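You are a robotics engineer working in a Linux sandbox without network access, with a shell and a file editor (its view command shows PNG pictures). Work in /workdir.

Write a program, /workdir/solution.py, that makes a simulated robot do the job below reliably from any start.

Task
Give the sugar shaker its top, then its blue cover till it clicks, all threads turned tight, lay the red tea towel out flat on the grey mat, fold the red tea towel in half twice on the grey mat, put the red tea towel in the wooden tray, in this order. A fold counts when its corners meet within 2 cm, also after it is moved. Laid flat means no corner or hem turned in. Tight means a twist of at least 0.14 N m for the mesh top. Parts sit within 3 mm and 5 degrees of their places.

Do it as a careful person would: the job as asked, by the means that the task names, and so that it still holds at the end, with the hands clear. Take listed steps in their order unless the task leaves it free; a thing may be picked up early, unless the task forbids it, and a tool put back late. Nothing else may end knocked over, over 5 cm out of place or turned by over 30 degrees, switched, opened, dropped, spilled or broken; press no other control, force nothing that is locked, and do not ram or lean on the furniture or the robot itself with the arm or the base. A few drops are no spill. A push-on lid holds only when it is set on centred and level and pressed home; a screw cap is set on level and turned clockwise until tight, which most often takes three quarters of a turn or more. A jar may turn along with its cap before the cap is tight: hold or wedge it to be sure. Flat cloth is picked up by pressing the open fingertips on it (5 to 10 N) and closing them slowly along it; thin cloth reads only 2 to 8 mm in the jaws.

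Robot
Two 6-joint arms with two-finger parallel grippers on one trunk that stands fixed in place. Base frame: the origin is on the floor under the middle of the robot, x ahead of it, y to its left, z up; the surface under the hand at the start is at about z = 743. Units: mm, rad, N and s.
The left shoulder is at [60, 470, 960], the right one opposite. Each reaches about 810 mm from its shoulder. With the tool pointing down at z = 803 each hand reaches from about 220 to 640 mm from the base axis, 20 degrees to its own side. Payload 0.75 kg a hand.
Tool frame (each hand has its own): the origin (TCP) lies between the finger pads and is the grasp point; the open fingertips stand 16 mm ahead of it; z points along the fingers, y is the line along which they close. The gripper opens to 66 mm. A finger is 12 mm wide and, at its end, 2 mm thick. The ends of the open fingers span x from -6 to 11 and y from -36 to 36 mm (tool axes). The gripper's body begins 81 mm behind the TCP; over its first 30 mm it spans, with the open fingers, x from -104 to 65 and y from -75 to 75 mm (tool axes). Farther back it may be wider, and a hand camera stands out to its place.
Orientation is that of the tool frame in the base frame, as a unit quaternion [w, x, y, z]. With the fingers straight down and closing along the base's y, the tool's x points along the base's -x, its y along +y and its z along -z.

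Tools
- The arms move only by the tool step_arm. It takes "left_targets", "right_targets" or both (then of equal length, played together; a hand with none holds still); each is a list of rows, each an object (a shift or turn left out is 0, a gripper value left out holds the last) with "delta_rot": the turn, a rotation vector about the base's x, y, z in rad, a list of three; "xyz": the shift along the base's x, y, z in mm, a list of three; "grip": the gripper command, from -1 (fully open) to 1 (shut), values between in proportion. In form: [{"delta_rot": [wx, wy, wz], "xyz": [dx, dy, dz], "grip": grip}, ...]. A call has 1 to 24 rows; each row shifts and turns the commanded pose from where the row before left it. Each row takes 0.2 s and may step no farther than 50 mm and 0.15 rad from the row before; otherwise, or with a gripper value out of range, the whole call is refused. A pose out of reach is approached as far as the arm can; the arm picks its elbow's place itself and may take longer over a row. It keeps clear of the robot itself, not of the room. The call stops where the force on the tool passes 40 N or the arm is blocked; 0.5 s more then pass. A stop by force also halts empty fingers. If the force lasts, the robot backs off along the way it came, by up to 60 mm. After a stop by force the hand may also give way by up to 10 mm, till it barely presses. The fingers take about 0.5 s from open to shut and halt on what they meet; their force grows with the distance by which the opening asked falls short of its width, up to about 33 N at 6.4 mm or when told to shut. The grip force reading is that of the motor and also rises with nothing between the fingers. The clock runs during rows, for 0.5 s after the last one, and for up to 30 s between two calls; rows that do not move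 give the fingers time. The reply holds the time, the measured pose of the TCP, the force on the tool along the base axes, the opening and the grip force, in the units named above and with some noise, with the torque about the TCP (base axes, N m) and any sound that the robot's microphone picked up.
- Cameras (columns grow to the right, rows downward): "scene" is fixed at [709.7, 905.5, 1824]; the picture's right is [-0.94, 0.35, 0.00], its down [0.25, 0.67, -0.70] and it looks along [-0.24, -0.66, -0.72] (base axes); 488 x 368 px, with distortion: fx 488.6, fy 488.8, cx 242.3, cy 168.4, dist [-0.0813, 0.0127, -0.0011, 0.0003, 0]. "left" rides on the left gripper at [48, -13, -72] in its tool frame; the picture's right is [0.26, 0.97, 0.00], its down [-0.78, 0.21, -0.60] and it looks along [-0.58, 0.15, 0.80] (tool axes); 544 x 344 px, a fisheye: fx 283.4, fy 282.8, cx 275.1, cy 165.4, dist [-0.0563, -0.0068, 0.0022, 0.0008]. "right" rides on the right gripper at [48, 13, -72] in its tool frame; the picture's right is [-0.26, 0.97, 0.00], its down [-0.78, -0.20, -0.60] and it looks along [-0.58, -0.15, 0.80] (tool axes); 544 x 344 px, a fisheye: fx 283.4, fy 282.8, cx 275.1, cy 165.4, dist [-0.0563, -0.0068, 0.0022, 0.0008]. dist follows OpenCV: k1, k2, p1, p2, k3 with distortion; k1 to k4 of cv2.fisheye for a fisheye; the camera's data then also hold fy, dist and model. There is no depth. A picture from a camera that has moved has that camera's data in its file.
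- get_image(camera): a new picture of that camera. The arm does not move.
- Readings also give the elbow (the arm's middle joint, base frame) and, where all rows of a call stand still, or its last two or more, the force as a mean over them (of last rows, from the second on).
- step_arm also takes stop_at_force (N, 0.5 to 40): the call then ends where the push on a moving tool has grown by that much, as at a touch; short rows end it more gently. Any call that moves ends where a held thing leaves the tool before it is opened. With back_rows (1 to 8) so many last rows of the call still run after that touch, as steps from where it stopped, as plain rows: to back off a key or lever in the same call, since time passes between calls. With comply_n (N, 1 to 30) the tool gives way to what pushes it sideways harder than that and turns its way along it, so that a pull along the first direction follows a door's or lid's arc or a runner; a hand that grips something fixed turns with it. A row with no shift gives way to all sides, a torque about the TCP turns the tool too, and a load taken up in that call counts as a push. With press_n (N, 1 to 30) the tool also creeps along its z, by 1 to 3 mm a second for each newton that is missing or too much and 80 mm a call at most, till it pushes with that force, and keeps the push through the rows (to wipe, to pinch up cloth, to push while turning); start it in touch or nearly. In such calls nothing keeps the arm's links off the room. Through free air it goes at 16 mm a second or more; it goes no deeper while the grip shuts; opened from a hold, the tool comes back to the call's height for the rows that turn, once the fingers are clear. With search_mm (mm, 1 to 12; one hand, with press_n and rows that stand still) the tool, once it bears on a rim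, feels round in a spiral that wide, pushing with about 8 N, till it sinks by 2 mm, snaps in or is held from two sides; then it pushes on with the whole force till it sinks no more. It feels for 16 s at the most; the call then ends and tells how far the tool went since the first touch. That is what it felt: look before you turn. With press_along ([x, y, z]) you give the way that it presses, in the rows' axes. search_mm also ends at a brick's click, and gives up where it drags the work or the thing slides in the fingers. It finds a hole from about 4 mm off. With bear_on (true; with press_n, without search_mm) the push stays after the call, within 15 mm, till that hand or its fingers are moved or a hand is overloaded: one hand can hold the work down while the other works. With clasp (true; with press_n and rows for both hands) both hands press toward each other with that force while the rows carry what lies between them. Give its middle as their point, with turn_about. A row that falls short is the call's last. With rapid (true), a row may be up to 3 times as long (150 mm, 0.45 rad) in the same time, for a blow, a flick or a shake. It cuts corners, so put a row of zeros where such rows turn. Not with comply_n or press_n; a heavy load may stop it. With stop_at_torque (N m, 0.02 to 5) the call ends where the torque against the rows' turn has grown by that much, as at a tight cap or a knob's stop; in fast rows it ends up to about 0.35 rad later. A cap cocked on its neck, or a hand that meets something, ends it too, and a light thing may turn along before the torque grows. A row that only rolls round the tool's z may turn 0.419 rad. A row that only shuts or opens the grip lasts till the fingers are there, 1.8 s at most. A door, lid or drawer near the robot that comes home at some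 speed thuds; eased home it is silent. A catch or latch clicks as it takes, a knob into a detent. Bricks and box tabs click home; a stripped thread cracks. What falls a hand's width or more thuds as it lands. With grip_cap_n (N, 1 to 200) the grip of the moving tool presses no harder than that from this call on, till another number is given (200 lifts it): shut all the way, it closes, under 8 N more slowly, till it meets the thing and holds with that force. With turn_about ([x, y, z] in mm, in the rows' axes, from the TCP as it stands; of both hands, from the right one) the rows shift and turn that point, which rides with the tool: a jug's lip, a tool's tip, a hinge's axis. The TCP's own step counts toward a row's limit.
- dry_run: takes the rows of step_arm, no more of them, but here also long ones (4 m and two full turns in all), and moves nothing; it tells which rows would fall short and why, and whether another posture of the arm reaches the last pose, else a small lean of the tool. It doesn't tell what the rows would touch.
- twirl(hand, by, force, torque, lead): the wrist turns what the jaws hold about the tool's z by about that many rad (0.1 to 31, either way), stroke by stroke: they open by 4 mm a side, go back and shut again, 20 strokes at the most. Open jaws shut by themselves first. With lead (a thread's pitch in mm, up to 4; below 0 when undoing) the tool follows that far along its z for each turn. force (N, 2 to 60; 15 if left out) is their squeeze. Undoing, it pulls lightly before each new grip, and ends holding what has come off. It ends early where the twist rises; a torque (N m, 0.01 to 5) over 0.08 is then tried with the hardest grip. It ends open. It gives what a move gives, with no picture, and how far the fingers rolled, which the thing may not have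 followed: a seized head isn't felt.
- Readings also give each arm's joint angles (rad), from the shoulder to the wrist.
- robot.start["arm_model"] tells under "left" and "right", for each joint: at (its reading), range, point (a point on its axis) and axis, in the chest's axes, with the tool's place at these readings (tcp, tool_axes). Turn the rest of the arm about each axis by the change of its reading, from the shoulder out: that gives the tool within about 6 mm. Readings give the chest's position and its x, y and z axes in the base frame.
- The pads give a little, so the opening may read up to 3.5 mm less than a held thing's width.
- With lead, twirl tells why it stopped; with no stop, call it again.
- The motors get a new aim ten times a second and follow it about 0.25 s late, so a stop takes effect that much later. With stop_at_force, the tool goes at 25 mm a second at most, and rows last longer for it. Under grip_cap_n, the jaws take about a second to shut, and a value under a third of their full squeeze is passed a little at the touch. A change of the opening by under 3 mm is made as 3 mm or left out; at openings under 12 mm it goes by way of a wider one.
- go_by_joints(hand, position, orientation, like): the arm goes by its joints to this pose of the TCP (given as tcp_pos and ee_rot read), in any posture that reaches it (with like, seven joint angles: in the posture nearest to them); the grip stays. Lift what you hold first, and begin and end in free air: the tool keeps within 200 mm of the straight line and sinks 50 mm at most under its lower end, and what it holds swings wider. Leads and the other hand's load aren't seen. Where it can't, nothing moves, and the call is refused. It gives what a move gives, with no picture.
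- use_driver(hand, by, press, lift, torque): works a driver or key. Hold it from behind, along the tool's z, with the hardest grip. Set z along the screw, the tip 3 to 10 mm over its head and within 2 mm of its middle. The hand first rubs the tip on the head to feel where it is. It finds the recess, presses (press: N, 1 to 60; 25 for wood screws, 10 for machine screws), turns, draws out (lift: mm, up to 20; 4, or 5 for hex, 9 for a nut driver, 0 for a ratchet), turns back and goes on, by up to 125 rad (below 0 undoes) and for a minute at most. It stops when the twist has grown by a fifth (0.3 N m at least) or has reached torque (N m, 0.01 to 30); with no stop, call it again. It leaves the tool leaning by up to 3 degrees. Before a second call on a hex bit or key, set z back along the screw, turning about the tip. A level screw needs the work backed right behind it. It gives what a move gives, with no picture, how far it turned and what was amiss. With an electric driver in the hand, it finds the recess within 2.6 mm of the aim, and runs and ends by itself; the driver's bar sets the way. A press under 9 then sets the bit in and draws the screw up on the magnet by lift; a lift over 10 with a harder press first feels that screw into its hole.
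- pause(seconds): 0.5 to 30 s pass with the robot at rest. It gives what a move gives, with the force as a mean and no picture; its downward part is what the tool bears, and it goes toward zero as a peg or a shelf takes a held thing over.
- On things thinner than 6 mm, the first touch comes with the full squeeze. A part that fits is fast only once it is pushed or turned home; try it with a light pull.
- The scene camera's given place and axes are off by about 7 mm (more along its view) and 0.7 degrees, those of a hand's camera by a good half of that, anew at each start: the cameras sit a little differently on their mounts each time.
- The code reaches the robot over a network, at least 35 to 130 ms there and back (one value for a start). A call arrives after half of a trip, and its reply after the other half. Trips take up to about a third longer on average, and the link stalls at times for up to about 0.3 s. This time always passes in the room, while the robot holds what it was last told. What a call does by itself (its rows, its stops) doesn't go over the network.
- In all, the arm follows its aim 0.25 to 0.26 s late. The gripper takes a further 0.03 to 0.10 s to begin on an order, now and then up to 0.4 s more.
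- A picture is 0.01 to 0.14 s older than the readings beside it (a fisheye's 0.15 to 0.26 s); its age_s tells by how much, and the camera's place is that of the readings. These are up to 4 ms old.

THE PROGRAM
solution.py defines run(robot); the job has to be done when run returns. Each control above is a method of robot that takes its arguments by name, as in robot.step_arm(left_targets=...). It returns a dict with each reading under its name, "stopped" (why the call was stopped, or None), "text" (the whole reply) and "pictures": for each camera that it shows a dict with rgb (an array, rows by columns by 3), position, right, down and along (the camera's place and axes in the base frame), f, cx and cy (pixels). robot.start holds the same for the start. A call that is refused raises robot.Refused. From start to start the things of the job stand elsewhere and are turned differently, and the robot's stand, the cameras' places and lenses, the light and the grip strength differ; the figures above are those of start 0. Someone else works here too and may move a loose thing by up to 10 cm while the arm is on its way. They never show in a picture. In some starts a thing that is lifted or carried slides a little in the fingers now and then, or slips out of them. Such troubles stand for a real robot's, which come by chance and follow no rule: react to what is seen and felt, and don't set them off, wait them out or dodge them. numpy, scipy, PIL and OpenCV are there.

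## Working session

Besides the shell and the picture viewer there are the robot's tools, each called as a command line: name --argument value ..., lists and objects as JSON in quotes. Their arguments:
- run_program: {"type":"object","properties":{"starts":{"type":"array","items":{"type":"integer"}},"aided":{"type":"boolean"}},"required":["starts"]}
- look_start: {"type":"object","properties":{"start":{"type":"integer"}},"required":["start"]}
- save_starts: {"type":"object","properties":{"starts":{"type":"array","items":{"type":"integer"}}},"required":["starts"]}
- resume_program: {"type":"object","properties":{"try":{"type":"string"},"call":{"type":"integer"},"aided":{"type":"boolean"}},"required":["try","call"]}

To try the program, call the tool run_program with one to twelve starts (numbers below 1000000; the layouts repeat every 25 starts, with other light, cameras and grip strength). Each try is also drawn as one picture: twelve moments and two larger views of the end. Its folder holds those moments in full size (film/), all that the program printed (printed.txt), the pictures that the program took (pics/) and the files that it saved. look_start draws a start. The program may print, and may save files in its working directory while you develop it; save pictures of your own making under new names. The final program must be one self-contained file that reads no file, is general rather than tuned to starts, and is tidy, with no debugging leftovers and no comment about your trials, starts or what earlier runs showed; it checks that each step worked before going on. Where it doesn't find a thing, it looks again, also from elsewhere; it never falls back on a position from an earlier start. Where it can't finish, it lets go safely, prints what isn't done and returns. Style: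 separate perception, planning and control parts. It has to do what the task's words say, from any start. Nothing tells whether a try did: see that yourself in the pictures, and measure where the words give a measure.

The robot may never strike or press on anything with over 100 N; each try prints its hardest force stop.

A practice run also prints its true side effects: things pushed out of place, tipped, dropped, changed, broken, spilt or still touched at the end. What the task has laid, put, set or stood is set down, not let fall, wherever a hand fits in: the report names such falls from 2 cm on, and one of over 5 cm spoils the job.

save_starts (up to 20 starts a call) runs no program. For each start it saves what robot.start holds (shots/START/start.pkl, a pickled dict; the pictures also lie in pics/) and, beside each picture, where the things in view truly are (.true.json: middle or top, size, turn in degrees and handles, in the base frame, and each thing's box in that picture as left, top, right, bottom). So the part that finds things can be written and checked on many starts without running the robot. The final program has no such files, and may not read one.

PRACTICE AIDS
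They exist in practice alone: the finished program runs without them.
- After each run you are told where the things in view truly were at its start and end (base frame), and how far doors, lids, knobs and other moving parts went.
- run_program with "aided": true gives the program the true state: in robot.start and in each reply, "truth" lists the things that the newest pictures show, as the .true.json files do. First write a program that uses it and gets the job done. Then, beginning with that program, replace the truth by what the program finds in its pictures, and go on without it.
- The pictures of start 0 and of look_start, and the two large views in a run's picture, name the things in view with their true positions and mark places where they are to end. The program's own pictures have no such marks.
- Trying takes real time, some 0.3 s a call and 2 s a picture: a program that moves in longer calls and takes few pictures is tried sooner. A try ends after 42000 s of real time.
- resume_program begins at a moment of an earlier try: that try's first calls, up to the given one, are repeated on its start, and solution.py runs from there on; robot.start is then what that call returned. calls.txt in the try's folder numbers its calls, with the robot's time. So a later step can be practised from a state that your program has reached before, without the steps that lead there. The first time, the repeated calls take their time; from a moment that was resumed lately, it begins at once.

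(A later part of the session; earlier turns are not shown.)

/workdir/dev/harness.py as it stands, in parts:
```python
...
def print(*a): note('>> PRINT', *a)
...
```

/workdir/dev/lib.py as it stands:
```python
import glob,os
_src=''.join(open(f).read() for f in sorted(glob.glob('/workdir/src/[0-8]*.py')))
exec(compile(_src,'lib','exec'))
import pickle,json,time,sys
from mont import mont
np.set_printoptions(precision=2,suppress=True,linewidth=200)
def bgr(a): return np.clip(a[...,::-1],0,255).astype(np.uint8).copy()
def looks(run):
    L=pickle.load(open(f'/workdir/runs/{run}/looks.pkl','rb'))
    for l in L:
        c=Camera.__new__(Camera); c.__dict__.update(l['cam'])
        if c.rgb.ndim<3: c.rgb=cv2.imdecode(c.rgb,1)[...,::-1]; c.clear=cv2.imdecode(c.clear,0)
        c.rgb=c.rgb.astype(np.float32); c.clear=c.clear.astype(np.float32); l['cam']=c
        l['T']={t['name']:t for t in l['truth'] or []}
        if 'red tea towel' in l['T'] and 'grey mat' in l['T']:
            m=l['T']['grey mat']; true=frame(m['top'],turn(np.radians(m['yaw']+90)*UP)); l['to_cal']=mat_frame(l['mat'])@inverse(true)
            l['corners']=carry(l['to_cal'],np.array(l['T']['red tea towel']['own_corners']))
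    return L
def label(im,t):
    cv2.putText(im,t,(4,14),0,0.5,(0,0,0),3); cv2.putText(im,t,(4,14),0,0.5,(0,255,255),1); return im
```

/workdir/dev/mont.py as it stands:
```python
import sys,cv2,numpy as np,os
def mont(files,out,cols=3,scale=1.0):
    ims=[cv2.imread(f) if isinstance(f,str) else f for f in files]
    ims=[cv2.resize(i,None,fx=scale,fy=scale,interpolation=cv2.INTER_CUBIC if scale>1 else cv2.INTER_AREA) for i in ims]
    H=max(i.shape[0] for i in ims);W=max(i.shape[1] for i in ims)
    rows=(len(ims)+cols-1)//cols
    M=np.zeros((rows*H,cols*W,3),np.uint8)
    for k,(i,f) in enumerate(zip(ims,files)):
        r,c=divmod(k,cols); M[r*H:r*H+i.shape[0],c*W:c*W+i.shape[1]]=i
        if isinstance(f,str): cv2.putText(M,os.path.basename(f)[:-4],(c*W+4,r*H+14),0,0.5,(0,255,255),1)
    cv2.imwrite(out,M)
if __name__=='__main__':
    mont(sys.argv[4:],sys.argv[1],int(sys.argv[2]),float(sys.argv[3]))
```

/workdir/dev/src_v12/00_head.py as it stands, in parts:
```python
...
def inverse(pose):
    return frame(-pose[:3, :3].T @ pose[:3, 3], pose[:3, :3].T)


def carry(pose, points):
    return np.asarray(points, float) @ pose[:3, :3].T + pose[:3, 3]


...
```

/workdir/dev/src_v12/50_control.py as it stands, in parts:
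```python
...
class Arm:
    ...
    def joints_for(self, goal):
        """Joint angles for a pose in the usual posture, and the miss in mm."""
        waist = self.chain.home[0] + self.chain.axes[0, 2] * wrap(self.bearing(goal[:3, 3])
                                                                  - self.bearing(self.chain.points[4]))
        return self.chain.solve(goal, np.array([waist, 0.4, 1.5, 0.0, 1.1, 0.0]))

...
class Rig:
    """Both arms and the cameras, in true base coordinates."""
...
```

View /workdir/view/a.png

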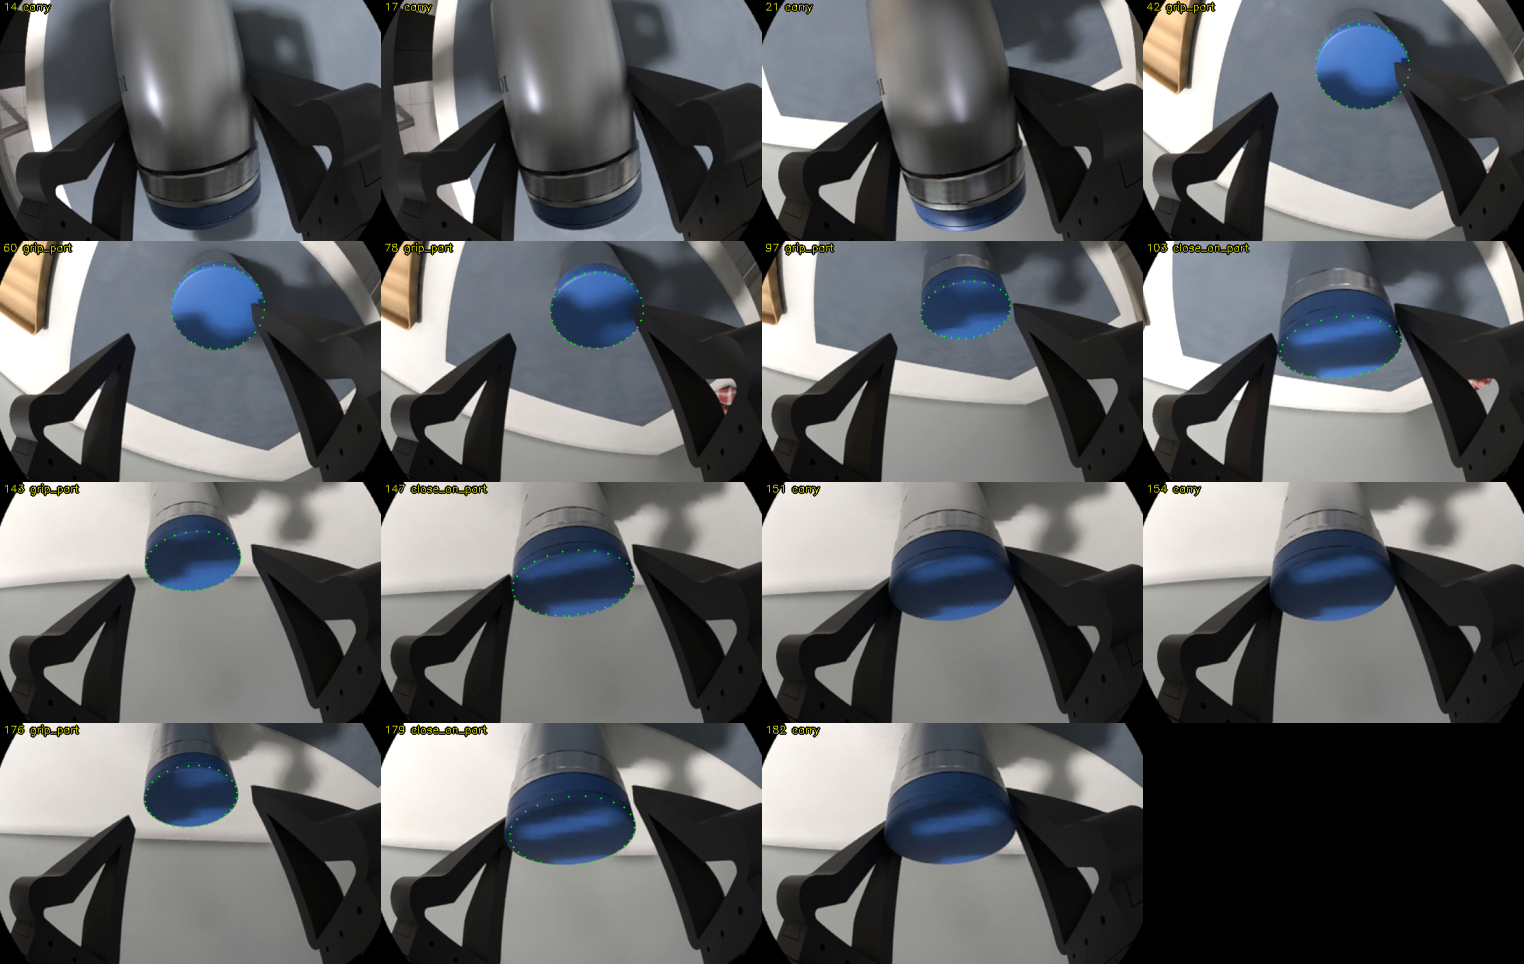

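```bash
cd /workdir/dev; python3 - <<'E'
from lib import *
L=looks('074_start1002')
d=pickle.load(open('/workdir/runs/074_start1002/cal.pkl','rb')); print({k:v*1000 for k,v in d['offsets'].items()},d['mounts'])
class R: start=d['start']
rig=Rig(R); rig.calibration.offsets=d['offsets']; a=rig.arms['right']
for l in L:
    if l['tag'] in('grip_part',):
        p=l['poses']['right']; c=carry(l['to_cal'],np.array(l['T']['blue cover']['centre'],float))
        print(l['call'],p[:3,3],p[:3,2],'local',carry(inverse(p),c),a.joints_for(p))
E
grep -n "^\[\(2[0-9]\|3[0-9]\|40\) " ../runs/074_start1002/log.txt | cut -c1-140
```

```text
{'left': array([  10.56,    4.45,   -0.12,  -31.6 ,    6.43, -115.36]), 'right': array([  0.95,   0.9 ,  -3.47,  -5.71,  26.62, -41.48])} {'left': array([-1.83, -2.28, -5.47, -0.  ,  0.  , -0.  ]), 'right': array([-0.19,  0.74, -2.74,  0.  ,  0.01, -0.01]), 'scene': array([  0.41,  -7.2 , -22.21,   0.  ,  -0.  ,   0.01])}
42 [ 362.55 -176.87  871.94] [ 0.06 -0.05 -1.  ] local [ 0.49 17.06 35.72] (array([ 0.81,  0.35,  1.74, -0.09,  1.04,  0.09]), np.float64(0.00011367168087587161))
60 [ 362.97 -175.67  872.21] [ 0.06 -0.05 -1.  ] local [-0.01 16.52 36.04] (array([ 0.81,  0.36,  1.73, -0.09,  1.05,  0.09]), np.float64(0.00010428085659677039))
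78 [ 357.9  -178.81  872.32] [ 0.16  0.07 -0.98] local [-0.75 15.37 37.1 ] (array([ 0.81,  0.26,  1.9 , -0.09,  0.82,  0.09]), np.float64(0.00024134588830578617))
97 [ 347.08 -183.18  872.1 ] [ 0.33  0.29 -0.9 ] local [ 0.4   8.13 40.97] (array([ 0.8 ,  0.12,  2.18, -0.09,  0.39,  0.1 ]), np.float64(0.0009236550536668113))
143 [ 679.72 -258.56  861.59] [ 0.41  0.14 -0.9 ] local [ 1.01  0.   32.39] (array([ 0.33,  0.91,  0.85, -0.01,  0.93,  0.  ]), np.float64(0.0006647134823267231))
176 [ 626.65 -213.25  867.08] [ 0.36  0.16 -0.92] local [ 2.71 -0.6  35.9 ] (array([ 0.43,  0.79,  1.05, -0.  ,  0.9 ,  0.  ]), np.float64(0.004863868782565188))
23:[20 312s]    . pause {'seconds': 0.5} [] 1.1s l p[340.8, 599.2, 1022.7] F[1.7, 0.3, 0.2] M[-0.11, 0.21, 0.01] w65.9 g0.1 r p[369.9, -149.
24:[21 312s] look 5 right carry can [361, -157, 817] y63 t31 | top [376, -142, 852] y-113 t31 | cover [380, -139, 860] y3 t31 | towel own [[
25:[22 313s]    . step_arm  [5] 1.2s r p[369.7, -147.7, 827.8] F[4.2, 3.9, -5.3] M[-0.04, 0.08, 0.08] w50.4 g29.4 right hand out of reach, a
26:[23 316s]    . step_arm {'press_n': 5.0, 'press_along': [0.0, 0.0, -1.0]} [12] 3.9s r p[374.4, -145.8, 806.8] F[0.0, 0.2, -0.1] M[-0.1, 0
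27:[24 319s]    . step_arm {'press_n': 5.0, 'press_along': [0.0, 0.0, -1.0]} [12] 3.1s r p[375.4, -144.7, 797.3] F[0.9, -0.1, 7.0] M[0.0, -0
28:[25 322s]    . step_arm {'press_n': 5.0, 'press_along': [0.0, 0.0, -1.0]} [12] 2.8s r p[375.3, -144.6, 797.3] F[-0.9, -0.9, 6.4] M[-0.03,
29:[26 323s]    . step_arm  [1] 0.8s r p[374.4, -146.0, 797.3] F[0.8, -0.2, 3.2] M[0.08, -0.18, -0.02] w50.4 g28.0 
30:[27 324s]    . step_arm  [1] 0.9s r p[372.2, -145.4, 796.5] F[0.6, 0.9, 0.9] M[0.04, -0.04, 0.04] w65.9 g0.0 
31:[28 325s]    . step_arm  [3] 0.9s r p[349.8, -174.9, 847.0] F[5.2, 3.3, -4.0] M[0.08, 0.01, 0.02] w65.9 g0.1 
32:[29 326s]    . step_arm  [2, 2] 0.5s l p[340.8, 599.9, 1021.6] F[-0.8, 0.0, 0.3] M[0.02, -0.03, 0.01] w65.9 g0.1 r p[349.5, -174.9, 849.2
33:[29 326s] >> < stand_up 
34:[30 326s]    . step_arm  [11] 0.5s r p[349.5, -174.9, 849.3] F[5.1, 3.8, -3.7] M[0.05, -0.03, -0.01] w65.9 g0.1 right hand out of reach, 
35:[31 326s] look 6 right rescue_shaker can [356, -167, 784] y60 t0 | top [356, -167, 825] y-116 t0 | cover [356, -167, 835] y7 t0 | towel o
36:[32 327s]    . step_arm  [11] 0.5s r p[349.7, -174.7, 850.4] F[4.5, 4.0, -4.4] M[0.11, -0.04, 0.0] w65.9 g0.0 right hand out of reach, ap
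37:[33 327s] look 7 right rescue_shaker can [356, -167, 784] y60 t0 | top [356, -167, 825] y-116 t0 | cover [356, -167, 835] y7 t0 | towel o
38:[34 327s] look 8 scene rescued can [356, -167, 784] y60 t0 | top [356, -167, 825] y-116 t0 | cover [356, -167, 835] y7 t0 | towel own [[3
39:[34 327s] >> rescued can [356, -167, 784] y60 t0 | top [356, -167, 825] y-116 t0 | cover [356, -167, 835] y7 t0 | towel own [[390, 316, 7
40:[35 329s]    . step_arm  [2] 0.8s r p[348.0, -175.5, 895.7] F[0.9, -0.1, -4.5] M[0.1, -0.09, 0.02] w65.9 g0.0 
41:[36 332s]    . step_arm  [10] 1.5s r p[340.2, -193.1, 941.5] F[-4.8, -5.0, -0.7] M[0.11, -0.04, -0.03] w65.9 g0.2 
42:[37 332s] look 9 right find_part can [356, -167, 784] y60 t0 | top [356, -167, 825] y-116 t0 | cover [356, -167, 835] y7 t0 | towel own [
43:[38 334s]    . step_arm  [8] 1.2s r p[351.1, -206.3, 936.7] F[5.8, 5.9, 0.2] M[-0.08, 0.12, -0.02] w65.9 g0.0 
44:[39 334s] look 10 right find_part can [356, -167, 784] y60 t0 | top [356, -167, 825] y-116 t0 | cover [356, -167, 835] y7 t0 | towel own 
45:[40 335s]    . step_arm  [1] 0.6s r p[358.6, -183.0, 928.6] F[-3.6, -5.1, 0.1] M[-0.15, 0.07, 0.01] w65.9 g0.1 
```

```bash
cd /workdir && wc -l src/*.py && cat src/00_head.py src/50_control.py
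```

```text
   162 src/00_head.py
   294 src/10_camera.py
   222 src/20_cloth_vision.py
   159 src/30_part_vision.py
   241 src/50_control.py
   107 src/60_setup.py
   428 src/65_shaker.py
    94 src/68_cloth.py
   375 src/70_spread.py
   207 src/74_fold.py
    21 src/90_run.py
  2310 total
"""Assemble the sugar shaker, then spread, fold and put away the red tea towel."""
import collections
import contextlib
import copy
import itertools
import re

import cv2
import numpy as np
from scipy.optimize import least_squares
from scipy.spatial.transform import Rotation

HANDS = ("left", "right")
SIDE = {"left": 1.0, "right": -1.0}
LEFT, UP = np.eye(3)[1:]

# Sizes of the things and heights of the surfaces, in mm.
TABLE_Z = 740.0
MAT_Z = 743.0
MAT_SIZE = np.array([350.0, 480.0])
TABLE_AREA = (220.0, 860.0, -720.0, 700.0)
TOWEL_SIZE = np.array([280.0, 410.0])
PLAID_PERIOD = 39.0
TRAY_SIZE = np.array([280.0, 220.0])
TRAY_FLOOR_Z = 745.0
TRAY_RIM_Z = 765.0

# The hand, in the tool's frame: the point between the fingertips, one finger from its inner face outward,
# and balls (centre and radius) that enclose the whole.
TIP = np.array([3.0, 0.0, 15.0])
FINGER_HULL = np.array([[-3, -1, 15], [10, -1, 15], [10, 3, 15], [-3, 3, 15], [-10, -1, -60], [22, -1, -55],
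                        [24, 14, -25], [28, 26, -45], [30, 29, -70], [-10, -1, -80]], float)
HAND_BALLS = np.array([[0, 25, -5, 28], [0, -25, -5, 28], [0, 35, -45, 38], [0, -35, -45, 38], [0, 45, -95, 48],
                       [0, -45, -95, 48], [-75, 0, -105, 52], [50, 0, -85, 42], [0, 0, -150, 60]], float)


class Failure(Exception):
    """A step could not be finished."""


# ======================================================================================
# Geometry
# ======================================================================================

def turn(vector):
    return cv2.Rodrigues(np.asarray(vector, float))[0]


def turn_vector(matrix):
    return Rotation.from_matrix(matrix).as_rotvec()


def unit(vector):
    vector = np.asarray(vector, float)
    return vector / np.maximum(np.linalg.norm(vector, axis=-1, keepdims=True), 1e-9)


def length(vector):
    return np.linalg.norm(vector, axis=-1)


def heading(vector):
    return float(np.arctan2(vector[1], vector[0]))


def level_direction(angle):
    return np.array([np.cos(angle), np.sin(angle), 0.0])


def wrap(angle):
    return (angle + np.pi) % (2 * np.pi) - np.pi


def at_height(point, z):
    return np.array([point[0], point[1], z], float)


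def frame(position, axes=np.eye(3)):
    pose = np.eye(4)
    pose[:3, :3] = axes
    pose[:3, 3] = position
    return pose


def inverse(pose):
    return frame(-pose[:3, :3].T @ pose[:3, 3], pose[:3, :3].T)


def carry(pose, points):
    return np.asarray(points, float) @ pose[:3, :3].T + pose[:3, 3]


def shifted(pose, shift):
    return frame(pose[:3, 3] + shift, pose[:3, :3])


def blend(start, end, share):
    axes = turn(share * turn_vector(end[:3, :3] @ start[:3, :3].T)) @ start[:3, :3]
    return frame(start[:3, 3] + share * (end[:3, 3] - start[:3, 3]), axes)


def pose_gap(start, end):
    """Distance and angle between two poses."""
    return length(end[:3, 3] - start[:3, 3]), length(turn_vector(end[:3, :3] @ start[:3, :3].T))


def tool_pose(position, azimuth, lean=0.0, roll=0.0):
    """The fingers point down, lean toward the azimuth and close across it."""
    axes = turn(azimuth * UP) @ turn([0, -lean, 0]) @ np.diag([-1.0, 1.0, -1.0]) @ turn(roll * UP)
    return frame(position, axes)


def tip_pose(tip, axes):
    """The pose with these axes that puts the fingertips at a point."""
    return frame(np.asarray(tip, float) - axes[:3, :3] @ TIP, axes[:3, :3])


def other(hand):
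    return HANDS[1 - HANDS.index(hand)]


class Chain:
    """Kinematics of one arm."""

    JOINTS = [0, 1, 3, 4, 5, 6]
    STRAIGHTEST_ELBOW = 0.45

    def __init__(self, model, chest):
        self.home = np.array(model["at"])[self.JOINTS]
        self.points = np.array(model["point"])[self.JOINTS] + chest
        self.axes = unit(np.array(model["axis"])[self.JOINTS])
        self.limits = np.array(model["range"])[self.JOINTS].T
        self.limits[0, 2] = self.STRAIGHTEST_ELBOW
        tool_axes = Rotation.from_matrix(np.array(model["tool_axes"]).T).as_matrix()
        self.tool = frame(np.array(model["tcp"]) + chest, tool_axes)
        self.shoulder = self.points[1]

    def links(self, joints):
        """The tool's pose and, for each joint, its axis and a point on it."""
        pose, axes, points = np.eye(4), [], []
        for axis, point, angle in zip(self.axes, self.points, joints - self.home):
            axes.append(pose[:3, :3] @ axis)
            points.append(carry(pose, point))
            rotation = turn(axis * angle)
            pose = pose @ frame(point - rotation @ point, rotation)
        return pose @ self.tool, np.array(axes), np.array(points)

    def pose(self, joints):
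        return self.links(joints)[0]

    def solve(self, goal, joints):
        """Joint angles near the given ones that reach the goal, and the miss in mm."""
        for _ in range(40):
            pose, axes, points = self.links(joints)
            error = np.r_[goal[:3, 3] - pose[:3, 3], 200 * turn_vector(goal[:3, :3] @ pose[:3, :3].T)]
            if length(error) < 0.05:
                break
            jacobian = np.hstack([np.cross(axes, pose[:3, 3] - points), 200 * axes])
            step = np.linalg.solve(jacobian @ jacobian.T + 25 * np.eye(6), jacobian @ error)
            joints = np.clip(joints + step * min(1.0, 0.4 / np.abs(step).max()), *self.limits)
        return joints, length(error)


# ======================================================================================
# Control
# ======================================================================================

OPEN, SHUT = -1.0, 1.0
FULL_OPENING = 66.0
ROW_TIME = 0.2
PRESS_LEAD = 10.0


def grip_for(opening):
    return float(np.clip(1 - 2 * opening / FULL_OPENING, OPEN, SHUT))


def read_pose(reply, hand):
    w, x, y, z = reply[hand + "_ee_rot"]
    return frame(reply[hand + "_tcp_pos"], Rotation.from_quat([x, y, z, w]).as_matrix())


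class Arm:
    """One arm: its true pose, and commands that make up for its joints' friction and sag."""

    def __init__(self, hand, calibration):
        self.hand, self.calibration, self.chain = hand, calibration, calibration.chains[hand]
        self.lead = np.zeros(6)
        self.joints = None
        self.hold = None

    def read(self, reply):
        self.joints = np.array(reply[self.hand + "_joint angles"])[Chain.JOINTS]
        self.reading = read_pose(reply, self.hand)
        self.opening = reply[self.hand + "_grip_width"]
        self.squeeze = reply[self.hand + "_grasp_force"]
        self.moment = np.array(reply[self.hand + "_moment"])

    @property
    def pose(self):
        return self.calibration.correction(self.hand, self.joints) @ self.reading

    @property
    def position(self):
        return self.pose[:3, 3]

    @property
    def tip(self):
        return carry(self.pose, TIP)

    def balls(self):
        """Centres and radii of balls that together enclose the arm."""
        joints = self.chain.links(self.joints + self.calibration.offsets[self.hand])[2]
        links = np.vstack([np.linspace(joints[1], joints[2], 7), np.linspace(joints[2], joints[4], 7)])
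        return (np.vstack([links, carry(self.pose, HAND_BALLS[:, :3])]),
                np.r_[np.full(7, 65.0), np.full(7, 50.0), HAND_BALLS[:, 3]])

    def bearing(self, point):
        """The direction from this arm's shoulder to a point."""
        return heading(np.asarray(point)[:2] - self.chain.shoulder[:2])

    def distance(self, point):
        return length(np.asarray(point)[:2] - self.chain.shoulder[:2])

    def joints_for(self, goal):
        """Joint angles for a pose in the usual posture, and the miss in mm."""
        waist = self.chain.home[0] + self.chain.axes[0, 2] * wrap(self.bearing(goal[:3, 3])
                                                                  - self.bearing(self.chain.points[4]))
        return self.chain.solve(goal, np.array([waist, 0.4, 1.5, 0.0, 1.1, 0.0]))

    def reaches(self, goal):
        joints, miss = self.joints_for(goal)
        return miss < 0.5 and joints[1] < 1.14 and joints[2] > 0.6 and abs(joints[5]) < 2.9

    def leaned(self, tip, axes):
        """The pose with the fingertips at a point, leaned outward from these axes as far as the reach asks."""
        hinge = np.cross(level_direction(self.bearing(tip)), UP)
        for lean in np.arange(0.0, 1.7, 0.05):
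            pose = tip_pose(tip, turn(hinge * lean) @ axes[:3, :3])
            if self.reaches(pose):
                return pose
        raise Failure(f"a place is out of the {self.hand} arm's reach")

    def friction_and_sag(self, joints):
        radius = self.distance(self.chain.links(joints)[2][4])
        return (np.array([0.0025, 0.008 + 2.3e-5 * radius, 0.007, 0.0015, 0.003, 0.002]),
                np.array([0.0, 0.004 - 3.7e-5 * radius, -0.005, 0.0, 0.0, 0.0]))

    def rebase(self, push):
        """Notes that the robot has set its commanded pose this far beyond the measured one."""
        command = self.chain.solve(shifted(self.chain.pose(self.joints), push), self.joints)[0]
        self.lead = command - self.joints - self.friction_and_sag(self.joints)[1]

    def rows(self, poses):
        """The shifts and turns, one for each pose, that take the tool through these true poses."""
        offsets = self.calibration.offsets[self.hand]
        joints, lead = self.joints, self.lead
        aim = self.chain.pose(joints + lead + self.friction_and_sag(joints)[1])
        steps = []
        for pose in poses:
            wanted = self.chain.solve(pose, joints + offsets)[0] - offsets
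            friction, sag = self.friction_and_sag(wanted)
            lead = np.clip(lead + (wanted - joints) * np.maximum(friction / 0.002, 1.0), -friction, friction)
            command = self.chain.pose(wanted + lead + sag)
            steps.append(np.r_[command[:3, 3] - aim[:3, 3], turn_vector(command[:3, :3] @ aim[:3, :3].T)])
            joints, aim = wanted, command
        self.plan = (self.joints, joints, lead)
        return np.array(steps)

    def review(self):
        """Updates the joints' lead after the planned rows have run."""
        before, wanted, lead = self.plan
        friction = self.friction_and_sag(wanted)[0]
        moved = self.joints - before
        sliding = (np.abs(moved) > 0.004) & (moved * lead > 0)
        self.lead = np.where(sliding, np.sign(lead) * friction,
                             np.clip(lead + wanted - self.joints, -friction, friction))


class Rig:
    """Both arms and the cameras, in true base coordinates."""

    def __init__(self, robot):
        self.robot, start = robot, robot.start
        chest = np.array(start["chest position"])
        chains = {hand: Chain(start["arm_model"][hand], chest) for hand in HANDS}
        seats = {hand: inverse(read_pose(start, hand)) @ Camera(start["pictures"][hand]).pose for hand in HANDS}
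        self.calibration = Calibration(chains, seats)
        self.arms = {hand: Arm(hand, self.calibration) for hand in HANDS}
        self.steady = True
        self.clicked = False
        self.note(start)

    def call(self, control, **arguments):
        try:
            return getattr(self.robot, control)(**arguments)
        except self.robot.Refused as refusal:
            raise Failure(f"the robot refused a call: {refusal}") from refusal

    def note(self, reply):
        self.clicked |= any(line.startswith("heard") and ("snap" in line or "click" in line)
                            for line in reply.get("text", "").splitlines())
        for arm in self.arms.values():
            arm.read(reply)
        return reply

    def pause(self, seconds=0.5):
        self.steady = True
        return self.note(self.call("pause", seconds=seconds))

    def shot(self, name):
        """An uncorrected picture with the joint angles that go with it."""
        if not self.steady:
            self.pause()
        camera = Camera(self.call("get_image", camera=name)["pictures"][name])
        if name == "scene":
            return name, camera, None
        camera.mask_fingers(camera.pose @ inverse(self.calibration.seat(name)), self.arms[name].opening)
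        return name, camera, self.arms[name].joints

    def look(self, name, hide_arms=True):
        camera = self.calibration.corrected(*self.shot(name))
        for hand in HANDS:
            if hide_arms and hand != name:
                camera.mask_balls(*self.arms[hand].balls())
        return camera

    def send(self, rows, **options):
        """Plays rows (lists of dicts by hand) in as many calls as needed; ends at a stop."""
        count = len(next(iter(rows.values())))
        self.steady = False
        for first in range(0, count, 24):
            targets = {hand + "_targets": part[first:first + 24] for hand, part in rows.items()}
            reply = self.note(self.call("step_arm", **targets, **options))
            if reply["stopped"]:
                break
        for arm in (self.arms[hand] for hand in rows):
            if reply["stopped"]:
                arm.rebase(np.zeros(3))
            elif "press_n" in options:
                arm.rebase(PRESS_LEAD * unit(options.get("press_along", arm.reading[:3, 2])))
        return reply

    def move(self, goals, speed=200.0, grip=None, rest=0, **options):
        """Moves hands in straight lines to a pose each, or through equally long lists of poses."""
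        routes = {hand: [self.arms[hand].pose] + (goal if isinstance(goal, list) else [goal])
                  for hand, goal in goals.items()}
        poses = {hand: [] for hand in routes}
        for leg in range(1, len(next(iter(routes.values())))):
            gaps = np.array([pose_gap(route[leg - 1], route[leg]) for route in routes.values()]).max(0)
            count = max(1, int(np.ceil(max(gaps[0] / (speed * ROW_TIME), gaps[1] / min(0.13, speed / 600)) - 0.1)))
            for hand, route in routes.items():
                poses[hand] += [blend(route[leg - 1], route[leg], (k + 1) / count) for k in range(count)]
        steps = {hand: self.arms[hand].rows(part) for hand, part in poses.items()}
        sizes = np.max([np.maximum(length(part[:, :3]) / 49.0, length(part[:, 3:]) / 0.147)
                        for part in steps.values()], axis=0)
        rows = {hand: [] for hand in steps}
        for hand, part in steps.items():
            for step, pieces in zip(part, np.maximum(np.ceil(sizes), 1).astype(int)):
                rows[hand] += [{"xyz": (step[:3] / pieces).tolist(), "delta_rot": (step[3:] / pieces).tolist()}] * pieces
            rows[hand] += [{"xyz": [0.0, 0.0, 0.0]}] * rest
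            if grip is not None:
                rows[hand] = [dict(row, grip=grip) for row in rows[hand]]
        reply = self.send(rows, **options)
        for hand in routes:
            if not reply["stopped"] and "press_n" not in options:
                self.arms[hand].review()
        self.steady = rest >= 2 and not reply["stopped"]
        return reply

    def settle(self, goals, tolerance=1.5, speed=200.0, grip=None):
        """Moves hands to poses and corrects what is left of the way; gives the largest miss in mm."""
        for attempt in range(4):
            self.move(goals, speed=speed if attempt == 0 else 50.0, grip=grip, rest=2)
            gaps = {hand: pose_gap(self.arms[hand].pose, goal[-1] if isinstance(goal, list) else goal)
                    for hand, goal in goals.items()}
            misses = {hand: max(gap[0], 100 * gap[1]) for hand, gap in gaps.items()}
            goals = {hand: goal[-1] if isinstance(goal, list) else goal
                     for hand, goal in goals.items() if misses[hand] > tolerance}
            if not goals:
                break
        return max(misses.values())

    def roll(self, hand, angle, step=0.4, **options):
        """Turns a tool about its own axis; positive is clockwise as the hand sees it."""
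        count = max(1, int(np.ceil(abs(angle) / step)))
        row = {"delta_rot": (self.arms[hand].reading[:3, 2] * angle / count).tolist()}
        return self.send({hand: [row] * count}, **options)

    def untangle(self, hand, pose):
        """Takes an arm in free air to a pose by its joints, which restores the usual posture."""
        arm = self.arms[hand]
        x, y, z, w = Rotation.from_matrix(pose[:3, :3]).as_quat()
        like = np.insert(arm.joints_for(pose)[0], 2, 0.0)
        self.note(self.call("go_by_joints", hand=hand, position=pose[:3, 3].tolist(), orientation=[w, x, y, z],
                            like=like.tolist()))
        self.steady = False
        arm.rebase(np.zeros(3))

    def hold_still(self, hands, grips, **options):
        """Rows without a shift, one for each grip value (None keeps the grip)."""
        rows = [{"xyz": [0.0, 0.0, 0.0]} if grip is None else {"grip": grip} for grip in grips]
        return self.send({hand: rows for hand in hands}, **options)
```

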